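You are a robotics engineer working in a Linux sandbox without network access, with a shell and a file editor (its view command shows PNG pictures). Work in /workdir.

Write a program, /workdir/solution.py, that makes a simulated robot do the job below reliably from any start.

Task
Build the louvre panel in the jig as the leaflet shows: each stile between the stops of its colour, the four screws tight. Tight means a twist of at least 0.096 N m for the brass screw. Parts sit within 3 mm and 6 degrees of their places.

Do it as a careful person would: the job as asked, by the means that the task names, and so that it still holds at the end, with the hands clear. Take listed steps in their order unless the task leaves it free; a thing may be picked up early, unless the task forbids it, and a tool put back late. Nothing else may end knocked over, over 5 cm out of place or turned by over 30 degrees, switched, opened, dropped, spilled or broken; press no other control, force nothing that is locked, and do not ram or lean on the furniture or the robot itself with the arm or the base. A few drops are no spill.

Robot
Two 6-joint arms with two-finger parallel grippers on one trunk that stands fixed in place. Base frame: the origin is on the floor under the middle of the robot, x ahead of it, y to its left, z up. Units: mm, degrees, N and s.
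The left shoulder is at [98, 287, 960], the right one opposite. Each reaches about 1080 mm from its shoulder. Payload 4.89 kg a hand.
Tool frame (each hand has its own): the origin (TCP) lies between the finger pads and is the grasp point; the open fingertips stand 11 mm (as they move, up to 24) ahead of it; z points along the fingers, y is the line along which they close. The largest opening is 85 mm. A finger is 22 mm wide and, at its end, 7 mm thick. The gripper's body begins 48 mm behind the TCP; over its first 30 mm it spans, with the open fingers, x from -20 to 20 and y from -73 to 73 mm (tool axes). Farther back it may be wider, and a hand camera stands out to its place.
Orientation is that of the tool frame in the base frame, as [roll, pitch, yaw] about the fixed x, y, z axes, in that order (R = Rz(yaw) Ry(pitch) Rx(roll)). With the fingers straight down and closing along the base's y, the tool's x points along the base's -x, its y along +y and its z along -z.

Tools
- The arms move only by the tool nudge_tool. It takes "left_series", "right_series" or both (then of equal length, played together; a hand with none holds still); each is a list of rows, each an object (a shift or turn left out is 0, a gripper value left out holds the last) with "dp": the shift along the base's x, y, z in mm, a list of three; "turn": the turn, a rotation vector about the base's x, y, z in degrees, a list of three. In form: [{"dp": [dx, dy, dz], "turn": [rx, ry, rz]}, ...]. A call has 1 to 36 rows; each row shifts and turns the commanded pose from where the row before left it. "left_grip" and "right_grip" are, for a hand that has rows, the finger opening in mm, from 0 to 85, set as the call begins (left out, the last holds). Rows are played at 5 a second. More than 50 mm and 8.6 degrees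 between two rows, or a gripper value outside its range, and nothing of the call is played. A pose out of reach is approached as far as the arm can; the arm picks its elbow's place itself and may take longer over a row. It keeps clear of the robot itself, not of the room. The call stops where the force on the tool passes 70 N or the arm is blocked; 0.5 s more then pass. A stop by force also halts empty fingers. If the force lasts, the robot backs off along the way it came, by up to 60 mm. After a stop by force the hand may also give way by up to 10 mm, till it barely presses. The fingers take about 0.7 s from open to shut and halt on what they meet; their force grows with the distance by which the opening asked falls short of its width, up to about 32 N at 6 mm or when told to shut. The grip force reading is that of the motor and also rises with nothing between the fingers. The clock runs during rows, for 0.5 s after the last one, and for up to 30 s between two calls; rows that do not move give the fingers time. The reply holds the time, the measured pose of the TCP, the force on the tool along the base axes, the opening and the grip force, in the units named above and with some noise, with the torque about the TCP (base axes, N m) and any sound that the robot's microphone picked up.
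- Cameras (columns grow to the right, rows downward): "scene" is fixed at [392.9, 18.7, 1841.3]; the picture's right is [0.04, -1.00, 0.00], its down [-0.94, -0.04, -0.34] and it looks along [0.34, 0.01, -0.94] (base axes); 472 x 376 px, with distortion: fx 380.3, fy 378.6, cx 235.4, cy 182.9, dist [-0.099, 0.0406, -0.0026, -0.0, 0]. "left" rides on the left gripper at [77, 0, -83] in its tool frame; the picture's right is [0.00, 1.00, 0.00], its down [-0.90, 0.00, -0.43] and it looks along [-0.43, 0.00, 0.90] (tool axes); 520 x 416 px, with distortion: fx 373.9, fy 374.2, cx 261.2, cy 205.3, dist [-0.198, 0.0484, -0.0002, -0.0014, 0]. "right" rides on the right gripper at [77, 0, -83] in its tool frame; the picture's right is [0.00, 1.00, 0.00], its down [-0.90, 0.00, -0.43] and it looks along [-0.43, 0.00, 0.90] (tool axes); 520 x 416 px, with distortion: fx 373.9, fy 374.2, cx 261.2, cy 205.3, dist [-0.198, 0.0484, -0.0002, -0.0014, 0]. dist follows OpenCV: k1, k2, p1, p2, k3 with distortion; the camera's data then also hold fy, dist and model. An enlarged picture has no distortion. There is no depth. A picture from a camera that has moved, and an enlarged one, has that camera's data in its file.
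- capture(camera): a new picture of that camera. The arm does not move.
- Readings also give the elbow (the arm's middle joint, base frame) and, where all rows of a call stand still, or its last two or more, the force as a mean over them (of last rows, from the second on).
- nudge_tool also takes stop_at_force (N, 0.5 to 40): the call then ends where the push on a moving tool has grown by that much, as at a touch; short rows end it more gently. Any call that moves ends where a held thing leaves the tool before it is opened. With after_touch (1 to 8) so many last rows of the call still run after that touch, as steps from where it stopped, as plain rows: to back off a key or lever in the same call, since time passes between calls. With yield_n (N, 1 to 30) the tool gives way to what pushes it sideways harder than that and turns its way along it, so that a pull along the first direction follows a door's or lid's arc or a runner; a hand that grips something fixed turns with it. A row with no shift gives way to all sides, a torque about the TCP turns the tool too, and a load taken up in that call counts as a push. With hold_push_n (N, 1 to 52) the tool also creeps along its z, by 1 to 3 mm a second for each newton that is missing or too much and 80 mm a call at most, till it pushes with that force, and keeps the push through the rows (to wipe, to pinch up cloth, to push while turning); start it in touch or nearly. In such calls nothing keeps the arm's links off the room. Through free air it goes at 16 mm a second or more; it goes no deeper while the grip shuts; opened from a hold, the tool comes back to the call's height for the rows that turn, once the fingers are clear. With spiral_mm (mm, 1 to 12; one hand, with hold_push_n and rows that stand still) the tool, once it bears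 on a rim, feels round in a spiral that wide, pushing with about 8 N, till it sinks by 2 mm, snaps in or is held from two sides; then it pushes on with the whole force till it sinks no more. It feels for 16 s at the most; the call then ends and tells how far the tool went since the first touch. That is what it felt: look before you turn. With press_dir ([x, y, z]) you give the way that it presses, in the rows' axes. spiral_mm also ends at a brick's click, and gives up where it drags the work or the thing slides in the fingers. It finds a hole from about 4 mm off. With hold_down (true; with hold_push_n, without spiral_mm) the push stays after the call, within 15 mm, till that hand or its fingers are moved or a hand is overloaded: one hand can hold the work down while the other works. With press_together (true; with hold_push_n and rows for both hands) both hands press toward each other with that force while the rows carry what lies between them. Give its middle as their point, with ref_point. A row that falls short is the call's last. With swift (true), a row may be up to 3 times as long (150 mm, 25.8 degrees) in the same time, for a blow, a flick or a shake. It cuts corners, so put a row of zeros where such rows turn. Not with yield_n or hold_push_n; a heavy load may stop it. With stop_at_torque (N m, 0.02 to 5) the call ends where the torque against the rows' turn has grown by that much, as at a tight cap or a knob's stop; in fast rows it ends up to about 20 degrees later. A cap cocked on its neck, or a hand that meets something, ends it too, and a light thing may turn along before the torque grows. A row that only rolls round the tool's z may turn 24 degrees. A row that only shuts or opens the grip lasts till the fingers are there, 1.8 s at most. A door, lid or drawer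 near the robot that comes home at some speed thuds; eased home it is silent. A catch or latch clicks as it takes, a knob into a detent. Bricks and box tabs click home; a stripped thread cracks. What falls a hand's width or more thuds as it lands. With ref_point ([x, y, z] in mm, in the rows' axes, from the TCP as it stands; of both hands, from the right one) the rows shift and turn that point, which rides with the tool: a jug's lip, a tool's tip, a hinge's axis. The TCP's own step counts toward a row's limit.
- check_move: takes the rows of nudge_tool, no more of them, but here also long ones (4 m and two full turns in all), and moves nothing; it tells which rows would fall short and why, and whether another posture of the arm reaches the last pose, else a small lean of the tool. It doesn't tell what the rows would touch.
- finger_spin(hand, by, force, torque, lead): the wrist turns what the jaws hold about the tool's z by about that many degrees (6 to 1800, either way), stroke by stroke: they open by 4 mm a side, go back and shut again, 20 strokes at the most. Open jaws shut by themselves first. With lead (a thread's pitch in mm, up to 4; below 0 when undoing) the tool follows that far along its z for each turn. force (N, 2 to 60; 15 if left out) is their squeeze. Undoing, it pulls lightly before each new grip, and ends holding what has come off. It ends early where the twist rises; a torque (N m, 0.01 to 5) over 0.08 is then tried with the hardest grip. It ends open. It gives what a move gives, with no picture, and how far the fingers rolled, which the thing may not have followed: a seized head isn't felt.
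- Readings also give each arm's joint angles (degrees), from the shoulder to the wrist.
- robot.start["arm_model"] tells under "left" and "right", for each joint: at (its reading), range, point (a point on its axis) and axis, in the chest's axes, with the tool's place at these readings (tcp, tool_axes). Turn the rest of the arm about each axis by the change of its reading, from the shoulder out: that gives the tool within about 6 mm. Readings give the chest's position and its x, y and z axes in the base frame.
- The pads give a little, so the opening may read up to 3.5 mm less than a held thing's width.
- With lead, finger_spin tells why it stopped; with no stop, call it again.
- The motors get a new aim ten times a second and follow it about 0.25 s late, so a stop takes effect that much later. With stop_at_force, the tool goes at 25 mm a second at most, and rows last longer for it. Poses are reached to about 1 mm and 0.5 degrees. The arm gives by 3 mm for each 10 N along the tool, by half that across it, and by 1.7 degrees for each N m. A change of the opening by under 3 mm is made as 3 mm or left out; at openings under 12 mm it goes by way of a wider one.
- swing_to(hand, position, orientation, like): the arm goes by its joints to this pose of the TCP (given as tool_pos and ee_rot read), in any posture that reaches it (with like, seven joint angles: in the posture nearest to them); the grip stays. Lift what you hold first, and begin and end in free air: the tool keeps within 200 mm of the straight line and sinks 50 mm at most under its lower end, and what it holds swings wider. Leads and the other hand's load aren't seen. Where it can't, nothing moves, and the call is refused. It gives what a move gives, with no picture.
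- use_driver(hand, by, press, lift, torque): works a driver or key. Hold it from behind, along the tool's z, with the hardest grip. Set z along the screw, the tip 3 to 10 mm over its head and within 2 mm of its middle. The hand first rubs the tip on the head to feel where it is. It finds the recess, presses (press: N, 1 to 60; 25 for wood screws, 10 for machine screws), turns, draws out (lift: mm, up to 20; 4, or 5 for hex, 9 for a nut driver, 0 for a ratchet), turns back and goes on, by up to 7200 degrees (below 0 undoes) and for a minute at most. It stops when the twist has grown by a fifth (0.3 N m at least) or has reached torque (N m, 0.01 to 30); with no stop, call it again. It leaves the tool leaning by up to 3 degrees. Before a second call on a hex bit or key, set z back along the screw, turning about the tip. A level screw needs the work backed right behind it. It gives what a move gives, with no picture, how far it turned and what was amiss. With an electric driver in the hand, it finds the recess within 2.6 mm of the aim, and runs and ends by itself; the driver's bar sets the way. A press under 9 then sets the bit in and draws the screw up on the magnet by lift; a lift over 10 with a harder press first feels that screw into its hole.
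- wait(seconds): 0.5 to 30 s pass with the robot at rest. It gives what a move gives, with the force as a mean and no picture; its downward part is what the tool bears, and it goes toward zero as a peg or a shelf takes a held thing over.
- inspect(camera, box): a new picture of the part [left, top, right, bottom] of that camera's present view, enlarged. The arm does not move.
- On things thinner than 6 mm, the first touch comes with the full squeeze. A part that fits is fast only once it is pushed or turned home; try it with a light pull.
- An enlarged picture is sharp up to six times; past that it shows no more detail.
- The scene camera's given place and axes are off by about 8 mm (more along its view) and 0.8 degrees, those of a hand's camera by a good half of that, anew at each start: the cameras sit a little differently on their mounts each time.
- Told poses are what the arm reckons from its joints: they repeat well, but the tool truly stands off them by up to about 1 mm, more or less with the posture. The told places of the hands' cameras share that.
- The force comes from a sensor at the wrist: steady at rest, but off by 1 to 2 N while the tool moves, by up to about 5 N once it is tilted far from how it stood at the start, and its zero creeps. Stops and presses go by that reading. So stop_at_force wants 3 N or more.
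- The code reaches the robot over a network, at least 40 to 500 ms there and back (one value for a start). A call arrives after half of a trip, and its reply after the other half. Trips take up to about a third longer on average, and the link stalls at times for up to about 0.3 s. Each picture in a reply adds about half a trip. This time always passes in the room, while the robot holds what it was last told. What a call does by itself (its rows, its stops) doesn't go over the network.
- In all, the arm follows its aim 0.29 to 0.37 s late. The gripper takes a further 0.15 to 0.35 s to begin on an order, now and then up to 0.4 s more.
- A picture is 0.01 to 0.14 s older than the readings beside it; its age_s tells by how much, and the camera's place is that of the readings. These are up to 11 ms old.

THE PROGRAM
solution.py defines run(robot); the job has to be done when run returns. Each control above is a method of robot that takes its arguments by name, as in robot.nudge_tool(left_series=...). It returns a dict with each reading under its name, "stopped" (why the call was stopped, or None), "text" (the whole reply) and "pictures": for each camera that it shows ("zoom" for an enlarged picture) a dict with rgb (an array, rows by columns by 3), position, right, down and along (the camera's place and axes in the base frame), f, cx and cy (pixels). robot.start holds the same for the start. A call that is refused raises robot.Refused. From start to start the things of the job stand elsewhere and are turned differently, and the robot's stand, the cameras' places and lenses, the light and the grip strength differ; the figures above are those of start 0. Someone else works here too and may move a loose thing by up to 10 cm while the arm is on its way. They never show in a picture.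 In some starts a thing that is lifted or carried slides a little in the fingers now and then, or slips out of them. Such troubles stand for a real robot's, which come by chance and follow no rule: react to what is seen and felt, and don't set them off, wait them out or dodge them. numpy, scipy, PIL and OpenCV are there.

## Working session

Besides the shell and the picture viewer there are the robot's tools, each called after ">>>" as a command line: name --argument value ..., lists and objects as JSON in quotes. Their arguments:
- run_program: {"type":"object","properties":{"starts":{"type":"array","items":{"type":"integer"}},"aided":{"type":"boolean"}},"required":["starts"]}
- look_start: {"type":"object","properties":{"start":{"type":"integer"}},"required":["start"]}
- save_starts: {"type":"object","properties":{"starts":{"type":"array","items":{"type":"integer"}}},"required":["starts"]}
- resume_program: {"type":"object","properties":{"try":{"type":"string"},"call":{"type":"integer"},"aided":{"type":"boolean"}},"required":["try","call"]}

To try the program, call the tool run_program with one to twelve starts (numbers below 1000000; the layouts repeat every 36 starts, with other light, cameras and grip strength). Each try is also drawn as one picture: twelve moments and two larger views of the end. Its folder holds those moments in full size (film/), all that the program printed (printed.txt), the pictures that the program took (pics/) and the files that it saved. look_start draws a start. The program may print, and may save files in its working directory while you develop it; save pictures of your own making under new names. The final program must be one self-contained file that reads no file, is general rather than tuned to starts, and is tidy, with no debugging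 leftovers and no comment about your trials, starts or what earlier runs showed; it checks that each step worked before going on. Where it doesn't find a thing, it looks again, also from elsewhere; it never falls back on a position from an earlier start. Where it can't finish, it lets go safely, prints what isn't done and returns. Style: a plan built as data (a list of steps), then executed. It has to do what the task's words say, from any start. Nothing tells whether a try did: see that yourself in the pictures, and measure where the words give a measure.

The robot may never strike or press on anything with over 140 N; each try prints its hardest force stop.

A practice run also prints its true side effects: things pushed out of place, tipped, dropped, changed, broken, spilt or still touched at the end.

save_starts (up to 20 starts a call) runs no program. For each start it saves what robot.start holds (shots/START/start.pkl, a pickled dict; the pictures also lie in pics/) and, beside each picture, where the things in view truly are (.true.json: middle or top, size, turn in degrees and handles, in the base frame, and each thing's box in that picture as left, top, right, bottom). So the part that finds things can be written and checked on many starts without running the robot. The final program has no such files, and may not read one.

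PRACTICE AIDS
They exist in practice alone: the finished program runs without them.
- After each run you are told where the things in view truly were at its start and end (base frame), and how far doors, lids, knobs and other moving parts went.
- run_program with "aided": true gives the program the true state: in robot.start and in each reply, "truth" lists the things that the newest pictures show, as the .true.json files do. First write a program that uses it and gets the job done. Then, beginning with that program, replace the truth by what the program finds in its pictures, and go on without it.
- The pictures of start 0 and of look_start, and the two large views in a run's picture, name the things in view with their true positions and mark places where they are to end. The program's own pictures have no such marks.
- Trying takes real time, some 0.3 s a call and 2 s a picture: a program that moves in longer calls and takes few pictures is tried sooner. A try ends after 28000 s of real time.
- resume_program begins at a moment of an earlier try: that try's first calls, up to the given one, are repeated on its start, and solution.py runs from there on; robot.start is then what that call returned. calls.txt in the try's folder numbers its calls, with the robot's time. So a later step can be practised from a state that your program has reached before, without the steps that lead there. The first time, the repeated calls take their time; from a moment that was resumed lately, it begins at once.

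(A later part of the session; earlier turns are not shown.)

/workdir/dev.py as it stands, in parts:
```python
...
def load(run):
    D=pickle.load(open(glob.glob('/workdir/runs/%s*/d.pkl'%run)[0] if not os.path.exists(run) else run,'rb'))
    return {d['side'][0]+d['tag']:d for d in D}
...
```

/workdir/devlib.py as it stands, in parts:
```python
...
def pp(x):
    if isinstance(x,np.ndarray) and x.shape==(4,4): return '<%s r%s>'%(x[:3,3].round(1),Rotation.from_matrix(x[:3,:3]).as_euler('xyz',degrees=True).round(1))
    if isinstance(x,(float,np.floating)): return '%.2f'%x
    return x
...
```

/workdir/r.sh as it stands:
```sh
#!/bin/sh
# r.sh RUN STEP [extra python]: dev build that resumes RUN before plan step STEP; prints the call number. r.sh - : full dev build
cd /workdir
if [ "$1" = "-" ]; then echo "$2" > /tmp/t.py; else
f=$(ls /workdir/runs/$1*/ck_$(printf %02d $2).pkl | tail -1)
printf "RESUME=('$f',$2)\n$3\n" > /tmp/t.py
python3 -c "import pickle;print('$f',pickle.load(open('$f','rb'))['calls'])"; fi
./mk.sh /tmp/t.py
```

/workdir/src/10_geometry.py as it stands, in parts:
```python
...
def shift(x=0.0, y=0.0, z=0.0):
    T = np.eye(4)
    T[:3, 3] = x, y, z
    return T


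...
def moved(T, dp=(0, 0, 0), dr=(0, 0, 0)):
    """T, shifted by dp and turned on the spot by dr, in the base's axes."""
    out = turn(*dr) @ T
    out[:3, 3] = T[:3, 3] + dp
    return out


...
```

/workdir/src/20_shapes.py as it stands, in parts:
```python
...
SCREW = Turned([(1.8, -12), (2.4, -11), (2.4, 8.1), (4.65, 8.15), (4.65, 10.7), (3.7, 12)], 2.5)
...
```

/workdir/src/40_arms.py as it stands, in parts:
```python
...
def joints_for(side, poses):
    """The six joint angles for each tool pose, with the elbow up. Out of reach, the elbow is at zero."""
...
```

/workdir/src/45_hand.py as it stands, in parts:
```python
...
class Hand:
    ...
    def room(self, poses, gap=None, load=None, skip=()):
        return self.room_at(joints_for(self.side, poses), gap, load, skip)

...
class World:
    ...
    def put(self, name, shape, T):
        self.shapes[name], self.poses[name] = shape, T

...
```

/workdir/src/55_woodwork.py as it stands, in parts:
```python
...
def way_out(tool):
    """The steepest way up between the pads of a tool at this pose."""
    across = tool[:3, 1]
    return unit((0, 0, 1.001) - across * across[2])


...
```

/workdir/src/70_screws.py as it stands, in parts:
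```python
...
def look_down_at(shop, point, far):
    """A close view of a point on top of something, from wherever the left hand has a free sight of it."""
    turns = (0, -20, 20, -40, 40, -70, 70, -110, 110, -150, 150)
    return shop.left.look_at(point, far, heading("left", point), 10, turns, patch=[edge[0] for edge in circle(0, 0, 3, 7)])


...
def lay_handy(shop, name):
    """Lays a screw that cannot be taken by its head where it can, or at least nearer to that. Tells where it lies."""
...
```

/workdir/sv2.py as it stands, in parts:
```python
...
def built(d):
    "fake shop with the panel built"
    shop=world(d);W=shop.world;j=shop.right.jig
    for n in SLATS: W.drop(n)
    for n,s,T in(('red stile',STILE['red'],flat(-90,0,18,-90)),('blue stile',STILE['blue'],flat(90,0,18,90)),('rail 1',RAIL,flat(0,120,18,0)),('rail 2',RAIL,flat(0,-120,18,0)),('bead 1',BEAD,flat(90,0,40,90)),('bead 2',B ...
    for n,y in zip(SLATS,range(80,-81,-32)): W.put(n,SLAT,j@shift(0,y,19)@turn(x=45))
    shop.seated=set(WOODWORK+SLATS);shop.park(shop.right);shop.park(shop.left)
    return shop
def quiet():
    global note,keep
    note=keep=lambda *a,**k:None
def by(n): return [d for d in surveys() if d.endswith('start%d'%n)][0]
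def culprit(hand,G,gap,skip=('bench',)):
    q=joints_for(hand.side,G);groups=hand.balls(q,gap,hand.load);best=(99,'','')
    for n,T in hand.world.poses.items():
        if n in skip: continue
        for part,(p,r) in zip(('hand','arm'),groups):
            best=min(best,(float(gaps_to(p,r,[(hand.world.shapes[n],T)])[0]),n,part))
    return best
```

```bash
cd /workdir && sed -n 138,192p src/45_hand.py; cat src/55_woodwork.py
```

```text
    def route(self, goal, gap):
        """Joint angles along a free way to the goal, over one or two waypoints if need be."""
        start, end = joints_for(self.side, [self.aim, goal])
        start = np.clip(start, JOINT_LOW + 0.1, joint_high(gap) - 0.1)
        ends = self.room_at(np.array([start, end]), gap, self.load)

        def leg(a, b):
            way = np.linspace(a, b, int(np.abs((b - a) * [1, 1, 1, 0.5, 0.5, 0.3]).max()) + 2)
            need = np.full(len(way), 14.0)
            for spot, room in zip((start, end), ends):
                need = np.minimum(need, room - 1 + 1.5 * np.abs(way - spot).max(1))
            return way if np.all(self.room_at(way, gap, self.load) >= need) else None

        way = leg(start, end)
        if way is not None:
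            return way
        ahead, behind = [], []
        for attempt in range(250):
            wild = min(1.0, attempt / 60)
            share = self.random.choice([0.0, 0.5, 1.0, self.random.random()])
            base = arm_at(self.side, start + share * (end - start))[0][0]
            lift = [-self.random.uniform(0, 30 + 220 * wild), self.random.normal(0, 90 * wild),
                    self.random.uniform(20, 70 + 130 * wild)]
            via = joints_for(self.side, moved(base, lift, self.random.normal(0, 12 * wild, 3)))[0]
            if self.room_at(via[None], gap, self.load)[0] < 16:
                continue
            first, last = leg(start, via), leg(via, end)
            if first is not None and last is not None:
                return np.vstack([first, last])
            pairs = [(first, b) for b in behind[-4:] if first is not None]
            pairs += [(a, last) for a in ahead[-4:] if last is not None]
            for a, b in pairs:
                middle = leg(a[-1], b[0])
                if middle is not None:
                    return np.vstack([a, middle, b])
            ahead += [first] if first is not None else []
            behind += [last] if last is not None else []
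        raise NoWay(f"no free way for the {self.side} hand")

    def travel(self, goal, grip=None):
        """Goes to the goal by a free way, easing in and out."""
        if distance(self.aim, self.pose)[0] > 2.5:
            self.aim = self.pose
        if grip is not None and grip < self.gap - 3:
            self.grip(grip)
        gap = self.gap if grip is None else grip
        if max(distance(self.aim, goal)) < 0.1 and abs(gap - self.gap) < 3:
            return
        start, joints = self.aim, self.route(goal, gap)
        poses = arm_at(self.side, joints)[0]
        step, angle = (32.0, 6.0) if self.load else (42.0, 7.5)
        moves = np.array([distance(a, b) for a, b in zip(poses, poses[1:])]) / [step, angle]
        run = np.r_[0, np.cumsum(moves.max(1) + 1e-6)]
        speeds = np.r_[0.35, 0.7, np.ones(max(0, int(np.ceil(run[-1] - 2.1)))), 0.7, 0.35]
        marks = np.cumsum(speeds) * run[-1] / speeds.sum()


# ---------------------------------------------------------------- picking up and setting down

def grasp_pose(width, low, offset, tilt, flip):
    """The tool's pose in a part's frame: across its y, leaning along it, the pads' lowest corner at height low."""
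    lean = np.radians(tilt)
    anchor = shift(offset, 0, low + 8 * np.cos(lean) + 11 * abs(np.sin(lean)))
    return anchor @ turn(z=flip) @ turn(y=-tilt) @ FINGERS_DOWN @ shift(z=8 - fingertip(width))


def bar_grasps(shape, T, depths, offsets, tilts, lean=0):
    """(cost, width, grasp) options across a bar that lies at this pose; the first depths and offsets are liked best."""
    R = upright(T)
    _, width, height = np.abs(shape.size @ R[:3, :3]).round()
    depths = [height - 0.9, height - 3] if height < 12 else depths
    return [(abs(tilt - lean) / 8 + abs(abs(offset) - abs(offsets[0])) / 12 + 2.5 * rank, width,
             R @ turn(z=flip) @ grasp_pose(width, height / 2 - depth, offset, tilt, 0))
            for rank, depth in enumerate(depths) for flip in (0, 180) for tilt in tilts for offset in offsets]


def choose_grasp(hand, name, options, seats, rise=60.0, T=None, limit=NO_WAY):
    """Of (cost, width, grasp) options, the best one where the part is, or at T, and at some seat: (width, opening, grasp)."""
    best, T = (limit, None), hand.world.poses[name] if T is None else T
    skip = (name, "bench") if kind_of(name).shape is SCREW else (name,)
    for width in sorted({option[1] for option in options}):
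        costs, _, grasps = (np.array(part) for part in zip(*[option for option in options if option[1] == width]))
        if len(seats):
            costs = costs + np.min([hand.price(seat @ grasps, width + 4, skip, rise) for seat in seats], 0)
        for snag in hand.world.snags:
            off = inverse(snag) @ T @ grasps
            costs = costs + 8 * (np.linalg.norm(off[:, :3, 3], axis=1) < 15) * (1 + (np.trace(off, 0, 1, 2) > 3.95))
        for spare, extra in ((10, 0.0), (5, 1.5)):
            total = costs + extra + hand.price(T @ grasps, width + spare, skip, rise)
            if total.min() < best[0]:
                best = total.min(), (width, width + spare, grasps[total.argmin()])
    note("grasp", name, best[0], *(best[1] or ()))  # dev
    return best[1]


def way_out(tool):
    """The steepest way up between the pads of a tool at this pose."""
    across = tool[:3, 1]
    return unit((0, 0, 1.001) - across * across[2])


def between_pads(measured, grasp):
    """A load's pose in the tool frame: as measured, but square and midway between the pads."""
    (x, _, z), (_, pitch, _) = difference(inverse(grasp), measured)
    return moved(inverse(grasp), (x, 0, z), (0, pitch, 0))


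def take(hand, name, choice, slack, rise=60.0, touch=False):
    """Grips a thing as chosen, after a last look from above, and lifts it.

    With touch, the thing is small: the fingers feel for the bench first, and it may turn between them."""
    if choice is None:
        raise Trouble(f"there is no way to grip the {name}")
    world, (width, opening, grasp) = hand.world, choice
    up = way_out(world.poses[name] @ grasp)
    world.snags.append(world.poses[name] @ grasp)
    hand.travel(moved(world.poses[name] @ grasp, rise * up), opening)
    view = hand.look()
    keep("hover " + name, view, T=world.poses[name])  # dev
    if not world.refit(name, [view], slack):
        raise Trouble(f"the {name} does not show where it was")
    goal = world.poses[name] @ grasp
    hand.settle(moved(goal, np.round(rise * up)))
    if not hand.slide((4 * touch - rise) * up, 6.0) and touch:
        hand.slide((0, 0, -7), 3.0, 1.0)
    if distance(hand.pose, goal)[0] < 3.2:
        hand.grip(0)
    note("gripped", hand.gap, hand.force, np.r_[difference(goal, hand.pose)])  # dev
    if not (3.0 if touch else width - 3.5) < hand.gap < width + 3.5:
        hand.grip(max(opening, hand.gap + 5))
        hand.line(moved(hand.aim, rise * up), 15)
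        raise Trouble(f"the fingers did not close on the {name}")
    hand.held, hand.load = name, (world.shapes[name], between_pads(inverse(hand.pose) @ world.poses[name], grasp))
    world.drop(name)
    world.lost.pop(name, None)
    world.snags.pop()
    if hand.line(above(hand.aim, 15), 5) or hand.line(above(hand.aim, rise - 15), 15):
        raise Trouble(f"the {name} did not come up")


def fit_slid(hand, tool, views, slack):
    """The fit of a hand's load, with its tool at this pose. If need be, it is sought further down between the pads."""
    shape, held = hand.load
    best = Fit(shape, tool @ held, views, slack)
    if min(best.share, best.support) < 0.7:
        pinch, enough = tool @ shift(z=fingertip(hand.gap) - 5), best.share + best.support + 0.25
        for sag, swing in itertools.product(np.arange(5) * slack[2], (0, -8, 8, -16, 16)):
            T = moved(pinch, -sag * way_out(tool), swing * tool[:3, 1]) @ inverse(pinch) @ tool @ held
            fit = Fit(shape, T, views, slack)
            if fit.share + fit.support > enough:
                best, enough = fit, fit.share + fit.support + 0.05
    return best


def check_load(hand, view, slack):
    """Brings the load's pose in the fingers up to date from a view of the hand's own camera."""
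    shape, held = hand.load
    fit = fit_slid(hand, view.tool, [view], slack)
    keep("load " + hand.held, view, T=fit.pose)  # dev
    note("load", hand.gap, fit.share, fit.support, np.r_[difference(view.tool @ held, fit.pose)])  # dev
    if fit.share < 0.5:
        raise Trouble(f"the {hand.held} has shifted in the fingers")
    hand.load = shape, inverse(view.tool) @ fit.pose
    view.blinds[1] = shape, fit.pose


def best_seat(hand, seats, rise=60.0):
    """The number of the seat that the hand reaches best with its load."""
    prices = hand.price(np.array(seats) @ inverse(hand.load[1]), hand.gap + 4, rise=rise)
    if prices.min() >= NO_WAY:
        raise Trouble(f"the {hand.held} cannot be brought to its place as it is held")
    return prices.argmin()


def lower(hand, goal, mouth):
    """Lowers the load to the goal's height, most gently between the two heights of mouth. Tells how far short it stays.

    A part that is caught at one end turns in the fingers at a light push, so a twist ends the descent too."""
    stages = (mouth[0], 6.0, 3.0), (mouth[1], 3.5, 0.5), (5, 6.0, 3.0), (-4, 6.0, 1.0)
    idle, before, short = hand.torque, np.inf, hand.pose[2, 3] - goal[2, 3]
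    while 1.0 < short < before - 1.2 and np.linalg.norm(hand.torque - idle) < 0.25:
        height, force, step = next(stage for stage in stages if short > stage[0] + 2)
        met = hand.slide((0, 0, height - short), force, step)
        before, short = short, hand.pose[2, 3] - goal[2, 3]
        note("down", met, hand.force, hand.torque - idle, np.r_[difference(goal, hand.pose)])  # dev
    return short


def leave(hand, rise=60.0):
    """Lets go of the load where it stands, and draws the fingers off it."""
    shape, held = hand.load
    hand.world.put(hand.held, shape, hand.pose @ held)
    hand.release(hand.gap + 6)
    hand.line(moved(hand.aim, rise * way_out(hand.aim)), 15)


def set_down(hand, rest):
    """Sets the load down gently at a pose."""
    goal = rest @ inverse(hand.load[1])
    hand.travel(above(goal, 60))
    if not hand.slide((0, 0, -52), 4.0):
        hand.slide((0, 0, -14), 3.0, 1.0)
    note("set down", hand.held, hand.force, goal, np.r_[difference(goal, hand.pose)])  # dev
    leave(hand)


# ---------------------------------------------------------------- stiles, rails and beads

GRIP_SLACK = (1.5, 3, 1, 0.3, 0.3, 1)
LOAD_SLACK = (6, 0.4, 5, 0.4, 6, 0.4)
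SEARCH = [(0, 0), (-1, 0), (1, 0), (0, 1), (0, -1), (0, 0), (-2, 0), (2, 0)]  # the shifts tried where a part does not go in


def woodwork_grasps(shape, T, depths=(25, 18, 12)):
    return bar_grasps(shape, T, depths, np.array([0, -1, 1, -2, 2, -3, 3]) * 0.08 * shape.size[0], range(-40, 41, 8))


def lay_aside(shop, name, seats=()):
    """Lays a part on a free spot from where it can be brought to one of the seats.

    One that does not lie the right way up is set down on an edge, so that it tips over onto its next face."""
    hand, world, shape = shop.right, shop.world, kind_of(name).shape
    T = world.poses[name] if hand.held != name else FINGERS_DOWN @ hand.load[1]
    R = upright(T)
    length, width, height = np.abs(shape.size @ R[:3, :3])
    tipping = R[2, 2] < 0.5
    spots = shop.free_spots(length, width + 30 * tipping)
    if hand.held != name:
        take(hand, name, choose_grasp(hand, name, woodwork_grasps(shape, T, (10,) if tipping else (18, 12)), ()), GRIP_SLACK)
    tilt = tipping * (np.degrees(np.arctan2(width, height)) + 7)
    lift = (width * np.sin(np.radians(tilt)) + height * np.cos(np.radians(tilt))) / 2
    rolls = [side * tilt for side in (-1, 1) if (turn(x=90 * side) @ inverse(R))[2, 2] > -0.5] if tipping else [0]
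    rests = np.array([spot @ flat(0, 0, lift, yaw) @ turn(x=roll) @ inverse(R) for spot in spots for yaw in (0, 180) for roll in rolls])
    if not len(rests):
        raise Trouble(f"there is no room on the bench for the {name}")
    prices = hand.price(rests @ inverse(hand.load[1]), hand.gap + 6) + np.linspace(0, 3, len(rests))
    rests = rests[np.argsort(prices)]
    if len(seats) and not tipping:
        options = woodwork_grasps(shape, np.eye(4), (18,))
        tried = rests[::max(1, len(rests) // 60)][:40]
        rests = list(itertools.islice((T for T in tried if choose_grasp(hand, name, options, seats, T=T)), 3)) or rests
    set_down(hand, rests[best_seat(hand, rests[:3])])
    if tipping:
        world.lost[name] = world.poses.pop(name)


def pick_woodwork(shop, name, seats):
    hand = shop.right
    for _ in range(4):
        T = shop.locate(hand, name, shop.survey_woodwork)
        choice = choose_grasp(hand, name, woodwork_grasps(kind_of(name).shape, T), seats) if upright(T)[2, 2] > 0.5 else None
        if choice is not None:
            return take(hand, name, choice, GRIP_SLACK)
        lay_aside(shop, name, seats)
    raise Trouble(f"the {name} does not come to lie where it can be taken")


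def clear_jig(shop):
    """Looks for the woodwork, and moves what lies on the jig to the bench."""
    hand, world = shop.right, shop.world
    if hand.held:
        lay_aside(shop, hand.held)
    overview = shop.survey_woodwork()
    for name in WOODWORK:
        if name not in world.poses:
            shop.hunt(hand, name, overview)
    for name in WOODWORK:
        if np.all(np.abs(apply(inverse(hand.jig) @ world.poses[name], world.shapes[name].skin)[:, :2]) < (118, 150), 1).any():
            shop.locate(hand, name, shop.survey_woodwork)
            lay_aside(shop, name)
    shop.jig_cleared = True


def between_stiles(shop, y, z):
    """The pose midway between the stiles as they lie, at y along the panel and z over the plate."""
    near, far = (apply(shop.world.poses[name], (x, 5, 0))[:2] for name, x in (("red stile", -y), ("blue stile", y)))
    return flat(*(near + far) / 2, PLATE + z, np.degrees(np.arctan2(*(far - near)[::-1])))


def stile_seats(shop, side):
    return [shop.right.jig @ flat(90 * side, 0, 18, 90 * side)]


def rail_seats(shop, side):
    return [between_stiles(shop, 120 * side, 18) @ turn(z=flip) for flip in (0, 180)]


def bead_seats(shop, side):
    return [shop.world.poses["blue stile" if side > 0 else "red stile"] @ shift(z=22)]


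def view_panel(shop, y=0.0, stiles=True):
    """Looks down on the panel at y and, unless told not to, brings the stiles' poses up to date."""
    view = shop.right.look_at(shop.spot(0, y, 30), 300)
    keep("panel", view)  # dev
    for name in sorted(shop.seated & {"red stile", "blue stile"}) if stiles else ():
        shop.world.refit(name, [view], (2, 1, 2, 0.2, 0.2, 0.5))
    return view


def panel_offset(shop, view):
    """How far off its known place the panel shows from here. What the hand holds shows just as far off."""
    world, offsets = shop.world, [(np.inf, np.zeros(3))]
    for name in ("red stile", "blue stile"):
        fit = Fit(world.shapes[name], world.poses[name], [view], (2, 1.5, 2, 0.3, 0.3, 0.2), world.things(skip=(name,)))
        note("offset", name, fit.share, fit.spread, difference(world.poses[name], fit.pose)[0])  # dev
        if fit.share > 0.6:
            offsets.append((fit.spread[0], difference(world.poses[name], fit.pose)[0]))
    return shift(*min(offsets, key=lambda offset: offset[0])[1])


def snug_down(hand, goal, out, mouth):
    """Lowers a stile or a bead a little inboard, then brings it against the jig's outer stops. Tells how far short it stays."""
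    hand.settle(above(moved(goal, -2 * out), hand.pose[2, 3] - goal[2, 3]))
    short = lower(hand, goal, mouth)
    if short > 4.5:
        return short
    hand.line(above(hand.aim, 2), 2)
    hand.slide(5 * out, 3.0, 0.5)
    note("against", hand.force, np.r_[difference(goal, hand.pose)])  # dev
    return lower(hand, goal, mouth)


def miss_of(T, seat, reach):
    """How far a part's two ends, so far from its middle, are off their places."""
    ends = [(-reach, 0, 0), (reach, 0, 0)]
    return apply(T, ends) - apply(seat, ends)


def fit_woodwork(shop, name, seats_of, side):
    hand, world = shop.right, shop.world
    shop.park(shop.left)
    if hand.held:
        lay_aside(shop, hand.held)
    pick_woodwork(shop, name, seats_of(shop, side))
    way = best_seat(hand, seats_of(shop, side))
    seat = seats_of(shop, side)[way]
    along, out = seat[:3, 0], -seat[:3, 1]
    for dx, dy in SEARCH:
        hand.travel(above(seat @ inverse(hand.load[1]), 62))
        view = hand.look()
        check_load(hand, view, LOAD_SLACK)
        best_seat(hand, [seat])
        if seats_of is rail_seats:
            goal = panel_offset(shop, view) @ seat @ shift(dx, dy) @ inverse(hand.load[1])
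            hand.settle(above(goal, 62))
            short = lower(hand, goal, (39, 28))
        else:
            goal = seat @ shift(1.5 * dx - shop.misses.get(name, 0.0), dy) @ inverse(hand.load[1])
            short = snug_down(hand, goal, out, (46, 38) if seats_of is stile_seats else (11, 4))
        if short < 2.2:
            break
        hand.line(above(hand.aim, 62 - short), 10)
    else:
        raise Trouble(f"the {name} does not go down into its place")
    leave(hand)
    view = view_panel(shop, stiles=seats_of is not bead_seats)
    if not world.refit(name, [view], (4, 3, 2, 0.5, 1, 1.5)):
        raise Trouble(f"the {name} is not to be seen in its place")
    miss = miss_of(world.poses[name], seats_of(shop, side)[way], HOLE_X)
    note("MISS", name, miss.ravel())  # dev
    allowed = 1.5 + 0.15 * shop.tries if seats_of is bead_seats else 2.3
    if abs(miss.mean(0) @ along) > allowed or np.abs(miss).max() > 2.5:
        shop.misses[name] = shop.misses.get(name, 0.0) + np.clip(0.7 * miss.mean(0) @ along, -1, 1)
        raise Trouble(f"the {name} is not quite in its place")
    shop.seated.add(name)
```

```bash
cd /workdir && cat src/80_driver.py src/90_plan.py src/60_slats.py
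```

```text
# ---------------------------------------------------------------- the electric driver
# It runs while it is pushed onto a screw, until its clutch clicks. The left hand holds it at a slant, to reach the far screws.

AIM_OFFSETS = [(0, 0, 0), (0, 0, 0), (1, 0, 0), (-1, 0, 0), (0, 1, 0), (0, -1, 0)]  # try by try
BLOCK_SLACK = (3, 3, 0, 0, 0, 2)


def driver_seats(shop, name):
    """The driver's poses with its tip on a screw's head."""
    head = apply(shop.world.poses[name], (0, 0, 12))
    return facing(head, head[2] + BIT, range(0, 360, 15))


def pick_driver(shop):
    hand, world = shop.left, shop.world
    if shop.tries or not {"driver", "tool block"} <= set(world.poses):
        shop.survey_supplies()
    if not {"driver", "tool block"} <= set(world.poses):
        raise Trouble("the electric driver and its block are not to be seen")
    T = world.poses["driver"]
    view = hand.look_at(apply(T, (0, 0, -30)), 200, heading("left", T[:3, 3]), 35)
    keep("pre driver", view, T=T)  # dev
    if not world.refit("driver", [view], (4, 4, 0.5, 0.5, 0.5, 4)):
        raise Trouble("the electric driver is not where it was")
    world.refit("tool block", [view], BLOCK_SLACK)
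    shop.driver_yaw = yaw_of(T)
    options = [(abs(lean - 46) / 4 + flip % 180 / 45, 42.0, turn(z=flip) @ shift(z=-24) @ turn(y=-lean) @ FINGERS_DOWN)
               for flip in range(0, 360, 90) for lean in (42, 46, 50, 54)]
    seats = [above(seat, 2) for seat in driver_seats(shop, SCREWS[0])]
    take(hand, "driver", choose_grasp(hand, "driver", options, seats, 50.0), (2, 2, 0.3, 0.3, 0.3, 2), 50.0)
    hand.line(above(hand.aim, 36), 12)


def check_driver(hand):
    across = np.abs(hand.load[1][1, :2])  # the driver is held fast along this direction, and free to swing about it
    check_load(hand, hand.look(), (*(4 - 3 * across), 6, *(1 + 7 * across), 1))


def sight_screw(shop, name):
    """The way from the bit's tip to the screw's head, as the right camera sees the two from two sides."""
    left, world = shop.left, shop.world
    screw, driver = world.poses[name], left.pose @ left.load[1]
    views = [shop.right.look_at(apply(screw, (0, 0, 22)), 200, yaw, 50, (0, -15, 15)) for yaw in (25, 95)]
    [keep("sight", view, T=driver, screw=screw) for view in views]  # dev
    tip = Fit(TIP, driver @ shift(z=-BIT), views, (4, 4, 3, 1, 1, 0))
    head = Fit(SCREW, screw, views, (2.5, 2.5, 2.5, 1, 1, 0), world.things(skip=(name,)))
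    note("sight", tip.share, (inverse(driver) @ tip.pose)[:3, 3], tip.spread, head.share, difference(screw, head.pose)[0])  # dev
    if min(tip.share, head.share) < 0.5:
        raise Trouble("the bit and the screw are not to be seen")
    shop.bit[:2] = apply(inverse(driver), tip.pose[:3, 3] + difference(head.pose, screw)[0])[:2]
    return apply(head.pose, (0, 0, 12)) - tip.pose[:3, 3]


def hold_bead(shop, name):
    """Sets the right hand's shut fingertips on the bead, beside a screw and the driver."""
    hand = shop.right
    x, y, _ = apply(inverse(hand.jig), shop.world.poses[name][:3, 3])
    options = [(abs(apart - 60) / 10 + abs(lean - 40) / 8 + abs(yaw - 90) / 15,
                hand.jig @ flat(90 * np.sign(x), y - apart, 44, yaw) @ turn(z=flip) @ grasp_pose(0, 0, 0, tilt, 0))
               for apart in (50, 80) if y - apart > -128 for lean in (24, 32, 40, 50, 60) for yaw in range(30, 121, 15)
               for flip, tilt in ((0, lean), (180, -lean))]
    costs, poses = (np.array(part) for part in zip(*options))
    room = hand.room(shift(z=25) @ poses, 0.0)
    costs += hand.price(shift(z=6) @ poses, 0.0, rise=20.0) + np.maximum(22 - room, 0) + NO_WAY * (room < 8)
    note("hold", costs.min(), room[costs.argmin()], poses[costs.argmin()])  # dev
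    if costs.min() < NO_WAY:
        hand.travel(above(poses[costs.argmin()], 20), 0.0)
        if not hand.slide((0, 0, -16), 5.0):
            hand.slide((0, 0, -9), 4.0, 1.0)
        hand.line(above(hand.aim, -1))
        note("holding", hand.force, np.r_[difference(poses[costs.argmin()], hand.pose)])  # dev


def withdraw(shop, name, idle):
    """Draws the bit out. It clings to the screw, so the twist is taken off it and the other hand holds the work down."""
    hand = shop.left
    try:
        hold_bead(shop, name)
    finally:
        hand.rest()
        for _ in range(3):
            twist = hand.torque[2] - idle
            note("twist", twist, hand.force, hand.torque, hand.pose)  # dev
            if abs(twist) < 0.08:
                break
            hand.play([moved(hand.aim, dr=(0, 0, np.round(9 * twist) / 2))] * 2)
        hand.line(above(hand.aim, 14), 2)
        hand.line(above(hand.aim, 18), 9)
        hand.aim = hand.pose
        note("out", hand.force, hand.pose, hand.reply["right_ft_force"])  # dev
    shop.right.line(above(shop.right.aim, 20), 10)
    shop.park(shop.right)


def tighten(shop, name):
    hand, world = shop.left, shop.world
    shop.park(shop.right)
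    if hand.held != "driver":
        pick_driver(shop)
    way = best_seat(hand, [above(seat, 2) for seat in driver_seats(shop, name)], 20.0)
    hand.travel(above(driver_seats(shop, name)[way], 22) @ inverse(hand.load[1]))
    check_driver(hand)
    hand.settle(above(driver_seats(shop, name)[way], 16) @ inverse(hand.load[1]))
    goal = moved(hand.pose, sight_screw(shop, name) + AIM_OFFSETS[shop.tries % len(AIM_OFFSETS)])
    hand.line(above(goal, 6), 6)
    hand.settle(above(goal, 6))
    hand.slide((0, 0, -10), 4.0, 1.0)
    idle, height, clicked = hand.torque[2], np.inf, False
    while height - hand.pose[2, 3] > 0.5 and not clicked and abs(hand.torque[2] - idle) < 0.3:
        height = hand.pose[2, 3]
        hand.play([hand.aim] * 15, hold_push_n=10, press_dir=[0, 0, -1])
        clicked = "click" in str(hand.reply.get("heard"))
        note("drive", hand.force, hand.torque - (0, 0, idle), np.r_[difference(goal, hand.pose)], hand.gap)  # dev
    tight = clicked or abs(hand.torque[2] - idle) > 0.15
    sunk = apply(hand.pose @ hand.load[1], (0, 0, -BIT))[2] - 10
    world.poses[name][2, 3] = np.clip(sunk, DRIVEN, STARTED)
    note("SUNK", name, tight, sunk)  # dev
    withdraw(shop, name, idle)
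    if not tight or sunk > DRIVEN + 3:
        raise Trouble("the screw has not been driven home")


def put_driver_back(shop):
    hand, world = shop.left, shop.world
    if hand.held != "driver":
        return
    if shop.tries > 1:
        spot = apply(world.poses["tool block"], (0, 0, 70))
        if not world.refit("tool block", [hand.look_at(spot, 280, heading("left", spot), 45)], BLOCK_SLACK):
            raise Trouble("the tool block is not where it was")
    dx, dy = SEARCH[shop.tries % len(SEARCH)]
    socket = apply(world.poses["tool block"], (HOLDER + 3 * dx, 3 * dy, 6.5))
    home = flat(*socket, shop.driver_yaw) @ shift(*-shop.bit)
    hand.travel(above(home, 85) @ inverse(hand.load[1]))
    check_driver(hand)
    goal = home @ inverse(hand.load[1])
    hand.settle(above(goal, 74))
    if not hand.slide((0, 0, -20), 5.0, 1.0):
        hand.slide((0, 0, -56), 5.0, 2.0)
    short = hand.pose[2, 3] - goal[2, 3]
    note("BACK", hand.force, hand.torque, shop.bit, np.r_[difference(goal, hand.pose)])  # dev
    if short > 6:
        hand.line(above(hand.aim, 85 - short), 10)
        raise Trouble("the driver does not go into its place")
    leave(hand, 70.0)
# ---------------------------------------------------------------- the plan

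def park_hands(shop):
    shop.park(shop.left)
    shop.park(shop.right)


PLAN = [
    ("find the jig", Shop.set_up),
    ("find the slats, screws and tools", Shop.survey_supplies),
    ("clear the jig", clear_jig),
    ("lay the red stile", fit_woodwork, "red stile", stile_seats, -1),
    ("lay the blue stile", fit_woodwork, "blue stile", stile_seats, 1),
    ("fit the left rail", fit_woodwork, "rail 1", rail_seats, 1),
    ("fit the right rail", fit_woodwork, "rail 2", rail_seats, -1),
    *((f"slide in {name}", fit_slat, name, y, 15 if y > -80 else 9) for name, y in zip(SLATS, range(80, -81, -32))),
    ("lay the far bead", fit_woodwork, "bead 1", bead_seats, 1),
    ("lay the near bead", fit_woodwork, "bead 2", bead_seats, -1),
    *((f"stand {name} in its hole", fit_screw, name, *corner) for name, corner in zip(SCREWS, itertools.product((1, -1), (-1, 1)))),
    *((f"tighten {name}", tighten, name) for name in SCREWS),
    ("put the driver back", put_driver_back),
    ("clear the hands", park_hands),
]
TRIES = 8


def back_off(shop):
    """After a trouble: checks what the hands hold, and raises those that are close to something."""
    for hand in (shop.left, shop.right):
        hand.rest()
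        hand.aim = hand.pose
        if not hand.held and hand.room([hand.pose], 85.0)[0] < 10:
            hand.line(moved(hand.aim, 45 * way_out(hand.aim)), 15, stop_at_force=15)


def attempt(shop, title, action, *details):
    """Does a step, trying again after a trouble. Tells whether it is done."""
    shop.world.snags.clear()
    for shop.tries in range(TRIES):
        try:
            if shop.tries:
                back_off(shop)
            action(shop, *details)
            return True
        except (Trouble, shop.robot.Refused) as trouble:
            print(f"{title}: {trouble}")
            note("TROUBLE", title, trouble, shop.left.reply["stopped"], shop.right.reply["stopped"])  # dev
    return False


def let_go(shop):
    """Lowers what the hands still hold until it rests on something, and releases it."""
    for hand in (shop.left, shop.right):
        if hand.held == "driver":
            put_driver_back(shop)
        elif hand.held:
            hand.slide((0, 0, BENCH - hand.pose[2, 3]), 4.0)
            leave(hand)
    park_hands(shop)


def run(robot):
    shop = Shop(robot)
    for number, step in enumerate(PLAN):
        if not attempt(shop, *step):
            attempt(shop, "let go", let_go)
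            print("Not done: " + "; ".join(title for title, *_ in PLAN[number:]))
            return
    print("The panel is built.")


# ---------------------------------------------------------------- slats
# The grooves slope so that only the right hand can follow them; the left one fetches the slats for it.

SLAT_SLACK = (6, 0.3, 5, 0.5, 5, 0.5)


def pick_slat(shop, name):
    """Takes a slat near one end: by its faces where it stands on edge, by its edges where it lies flat."""
    hand = shop.left
    T = shop.locate(hand, name, shop.survey_supplies)
    if abs(T[2, 2]) > 0.7:
        options = bar_grasps(SLAT, T, (20, 13), (-52, -44, -60), (30, 24, 38, 12), 30)
    else:
        options = bar_grasps(SLAT, T, (), (-52, -44, -60, -68), range(-24, 41, 8), 8)
    options += [(cost + 1, width, grasp @ turn(z=180)) for cost, width, grasp in options]
    take(hand, name, choose_grasp(hand, name, options, (), 50.0), (1.5, 2, 1, 1, 0.3, 1), 50.0)


def watch_load(hand, far, yaw, tilt):
    """The other hand's view of the slat in this hand, and the slat's pose in it."""
    guess = hand.pose @ hand.load[1]
    view = hand.other.look_at(guess[:3, 3], far, yaw, tilt, (0, 15, -15, 30, -30), grip=50.0)
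    view.blinds.append((gripper_shape(hand.gap), hand.pose))
    fit = fit_slid(hand, hand.pose, [view], SLAT_SLACK)
    keep("watch", view, T=fit.pose)  # dev
    note("watch", fit.share, fit.support, np.r_[difference(np.eye(4), inverse(guess) @ fit.pose)])  # dev
    if fit.share < 0.55:
        raise Trouble(f"the slat has shifted in the {hand.side} hand")
    view.blinds.append((SLAT, fit.pose))
    return view, fit.pose


def meeting(shop):
    """Where over the jig to pass the slat on, and its pose in the left hand for that."""
    left, right = shop.left, shop.right
    helds = [T for T in (left.load[1] @ half for half in HALF_TURNS) if inverse(T)[0, 3] > 0]
    options = [(right.jig @ flat(x, y, 125, yaw) @ turn(x=roll), held)
               for x, y in ((-20, -20), (-50, 20)) for yaw in (90, 70, 110, 180, 0) for roll in range(-45, 46, 15) for held in helds]
    costs = np.arange(len(options)) * 0.02
    for hand, poses in ((left, [T @ inverse(held) for T, held in options]), (right, [T @ FINGERS_DOWN for T, _ in options])):
        poses = np.array(poses)
        costs += hand.price(poses, 50.0) + 10 * (1 + poses[:, 2, 2]) ** 2
    note("meeting", costs.min(), options[costs.argmin()][0])  # dev
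    return options[costs.argmin()]


def hand_over(shop, depth):
    """Passes the slat from the left hand to the right one, which grips it so deep."""
    left, right, name = shop.left, shop.right, shop.left.held
    shop.park(right)
    place, held = meeting(shop)
    left.load = SLAT, held
    left.travel(place @ inverse(held))
    _, slat = watch_load(left, 210, (yaw_of(place) - 25) % 180 - 45, 45)
    left.load = SLAT, inverse(left.pose) @ slat
    grasps = np.array([grasp_pose(7, 19 - depth, offset, 0, 0) for offset in (-20, -26, -32, -38)])
    grasp = grasps[np.minimum(right.room(slat @ grasps, 22.0, skip=("other load",)), 5).argmax()]
    goal = slat @ grasp
    right.travel(goal @ shift(z=-36), 22.0)
    right.settle(goal @ shift(z=-36))
    if right.slide(goal[:3, 3] - right.pose[:3, 3], 4.0):
        right.line(right.aim @ shift(z=-36))
        raise Trouble("the right hand met the slat")
    right.settle(goal)
    right.grip(0)
    note("taken over", right.gap, right.force, right.torque, np.r_[difference(goal, right.pose)])  # dev
    if abs(right.gap - 7) > 3:
        right.grip(22)
        right.line(right.aim @ shift(z=-36))
        raise Trouble("the right hand did not get the slat")
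    right.held, right.load = name, (SLAT, between_pads(inverse(right.pose) @ slat, grasp))
    left.release(22)
    left.line(left.aim @ shift(z=-60), 20)


def slide_down(hand, length, force):
    """Goes along the grooves by whole steps of the arm. Tells whether it met something."""
    steps = int(round(length / np.sqrt(2)))
    marks = [*range(2, abs(steps), 2), abs(steps)]
    return hand.play([moved(hand.aim, np.sign(steps) * k * np.array([0, 1, -1])) for k in marks], stop_at_force=force)


def sight_slat(shop):
    """Brings the slat's pose in the right hand up to date; the left camera sees its face, and so how it has slid.

    Tells how far across the grooves the right camera sees the panel off its known place."""
    hand = shop.right
    view, seen = watch_load(hand, 230, -90, 45)
    guess = hand.pose @ hand.load[1]
    (x, _, z), (_, pitch, _) = difference(np.eye(4), inverse(guess) @ inverse(panel_offset(shop, view)) @ seen)
    hand.load = SLAT, nudged(hand.load[1], (x, 0, z, 0, pitch, 0))
    across = panel_offset(shop, hand.look())[:3, 3] @ guess[:3, 1]
    note("sight", np.array([x, z, pitch]), across)  # dev
    return across


def enter_slat(shop, place):
    """Slides the slat into its grooves as far as the fingers can follow, and lets go. Tells how far it has yet to go."""
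    hand = shop.right

    def short():
        return (inverse(seat) @ hand.pose @ hand.load[1])[2, 3]

    shop.park(shop.left)
    hand.travel(place @ shift(z=66) @ inverse(hand.load[1]))
    for dx, dy in SEARCH:
        seat = place @ shift(y=sight_slat(shop))
        goals = np.array([seat @ shift(dx, 0.9 * dy, z) @ inverse(hand.load[1]) for z in range(12, 55)])
        stop = 12 + np.argmax(np.r_[hand.room(goals[:16], 11.0) > 0.5, True])
        hand.line(goals[-1], 6)
        hand.settle(goals[-1])
        note("slat at", dx, dy, stop, (inverse(seat) @ hand.pose @ hand.load[1]))  # dev
        slide_down(hand, short() - stop, 4.0)
        left_to_go = short()
        note("slid", left_to_go, hand.force, hand.torque)  # dev
        if left_to_go < 30.5:
            hand.release(11)
            slide_down(hand, -18, 15.0)
            return left_to_go
        slide_down(hand, left_to_go - 54, 15.0)
    raise Trouble("the slat does not enter its grooves")


def push_slat(shop, place, out):
    """Pushes a slat that stands out by so much to the ends of its grooves, with the shut fingertips."""
    hand, push = shop.right, place @ shift(y=4) @ grasp_pose(0, 19, -10, 0, 0)
    hand.travel(push @ shift(z=-out - 8), 0.0)
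    slide_down(hand, out + 9, 5.0)
    note("pushed", (inverse(push) @ hand.pose)[:3, 3], hand.force)  # dev
    hand.line(hand.aim @ shift(z=-50), 15)


def slat_in_grooves(shop, name, place):
    """Looks for a slat in the grooves. Tells how far its ends are off their places, or None if there is none."""
    world = shop.world
    shop.park(shop.left)
    view = view_panel(shop, min(apply(inverse(shop.right.jig), place[:3, 3])[1], 0) - 20 * (shop.tries % 3))
    fits = [Fit(SLAT, place @ shift(z=out), [view], (2, 0.5, 5, 1, 2, 0.3), world.things(skip=(name,))) for out in (0, 10, 20, 30)]
    fit = max(fits, key=lambda fit: fit.share - 0.1 * (fit is not fits[0]))
    note("MISS", name, np.array([fit.share for fit in fits]), miss_of(fit.pose, place, 80).ravel())  # dev
    if fit.share < 0.55 or abs((inverse(place) @ fit.pose)[1, 3]) > 2.5:
        return None
    world.put(name, SLAT, fit.pose)
    return miss_of(fit.pose, place, 80)


def fit_slat(shop, name, y, depth):
    def place():
        return between_stiles(shop, y, 19) @ turn(x=45)

    held = name in (shop.left.held, shop.right.held)
    miss = slat_in_grooves(shop, name, place()) if shop.tries and not held else None
    if miss is not None:
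        push_slat(shop, place(), np.linalg.norm(miss, axis=1).max())
    else:
        if not held:
            shop.park(shop.right)
            pick_slat(shop, name)
        if shop.right.held != name:
            hand_over(shop, depth)
        out = enter_slat(shop, place())
        shop.world.lost[name] = place()
        push_slat(shop, place(), out)
    miss = slat_in_grooves(shop, name, place())
    if miss is None or miss[:, 2].max() > 1.8 or np.linalg.norm(miss, axis=1).max() > 3.5:
        raise Trouble("the slat is not home")
    shop.seated.add(name)
```

```bash
cd /workdir && cat z.sh; ./z.sh <<'E'
LY=pickle.load(open('/workdir/lying.pkl','rb'))
d=by(39);quiet()
for T in LY['39']:
    shop=built(d);hand=shop.left;W=shop.world
    hand.look=lambda:None;W.refit=lambda *a:True;hand.rest=lambda *a:None;hand.force=np.zeros(3)
    def grip(o):
        hand.gap=9 if o==0 else o
    hand.grip=grip
    print(T[:3,3])
    look_down_at(shop,T[:3,3],170)
    W.put('screw 4',SCREW,T)
    try:
        lay_handy(shop,'screw 4');print('ok')
    except Trouble as t:
        import traceback;traceback.print_exc(limit=6)
        print(hand.held,hand.gap,pp(hand.aim),joints_for('left',hand.aim),hand.room([hand.aim]))
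        if W.snags:
            G=W.snags[-1];H=moved(G,30*way_out(G));print(pp(G),joints_for('left',[G,H]),hand.room([G,H],34.0),hand.room([shift(z=30)@G],34.0),culprit(hand,H,34.))
E
```

```text
#!/bin/sh
# python from stdin with sv2.py (replay/check/world/pmap over the survey runs)
cd /workdir; (echo "exec(open('/workdir/sv2.py').read())"; cat) > /workdir/_z.py; OMP_NUM_THREADS=1 OPENBLAS_NUM_THREADS=1 python3 _z.py
[866.9  452.52 743.34]
None 34.0 <[880.6 419.1 812.9] r[-180.   -15.5  112.3]> [[ -5.    59.16  49.19 103.64 104.76 -72.08]] [17.73]
<[868.5 451.9 766.4] r[180.   24.8 -21.3]> [[ -8.24  75.21  21.37  74.69 101.87 152.8 ]
 [ -8.24  74.21  19.02  71.34 101.87 152.8 ]] [ 1.8  11.15] [11.14] (11.150970458984375, 'tool block', 'hand')Traceback (most recent call last):
  File "/workdir/_z.py", line 14, in <module>
    lay_handy(shop,'screw 4');print('ok')
    ~~~~~~~~~^^^^^^^^^^^^^^^^
  File "/workdir/src/70_screws.py", line 147, in lay_handy
    take(hand, name, choice, LYING_SLACK, 30.0, touch=True)
    ~~~~^^^^^^^^^^^^^^^^^^^^^^^^^^^^^^^^^^^^^^^^^^^^^^^^^^^
  File "/workdir/src/55_woodwork.py", line 62, in take
    hand.travel(moved(world.poses[name] @ grasp, rise * up), opening)
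    ~~~~~~~~~~~^^^^^^^^^^^^^^^^^^^^^^^^^^^^^^^^^^^^^^^^^^^^^^^^^^^^^^
  File "/workdir/src/45_hand.py", line 186, in travel
    start, joints = self.aim, self.route(goal, gap)
                              ~~~~~~~~~~^^^^^^^^^^^
  File "/workdir/src/45_hand.py", line 175, in route
    raise NoWay(f"no free way for the {self.side} hand")
NoWay: no free way for the left hand
```

```bash
cd /workdir && printf '\n\n' | cat - src/80_driver.py > /tmp/a && mv /tmp/a src/80_driver.py && printf '\n\n' | cat - src/90_plan.py > /tmp/a && mv /tmp/a src/90_plan.py && ./r.sh - "GO_ON=True;TRIES=6" && tail -3 solution.py && df -h /workdir | tail -1
```

```text
import sys
RESUMES=();RESUME=None;LAST=99;SKIP=();GO_ON=False
GO_ON=True;TRIES=6
/dev/vda        252G  5.0G   77G   7% /
```

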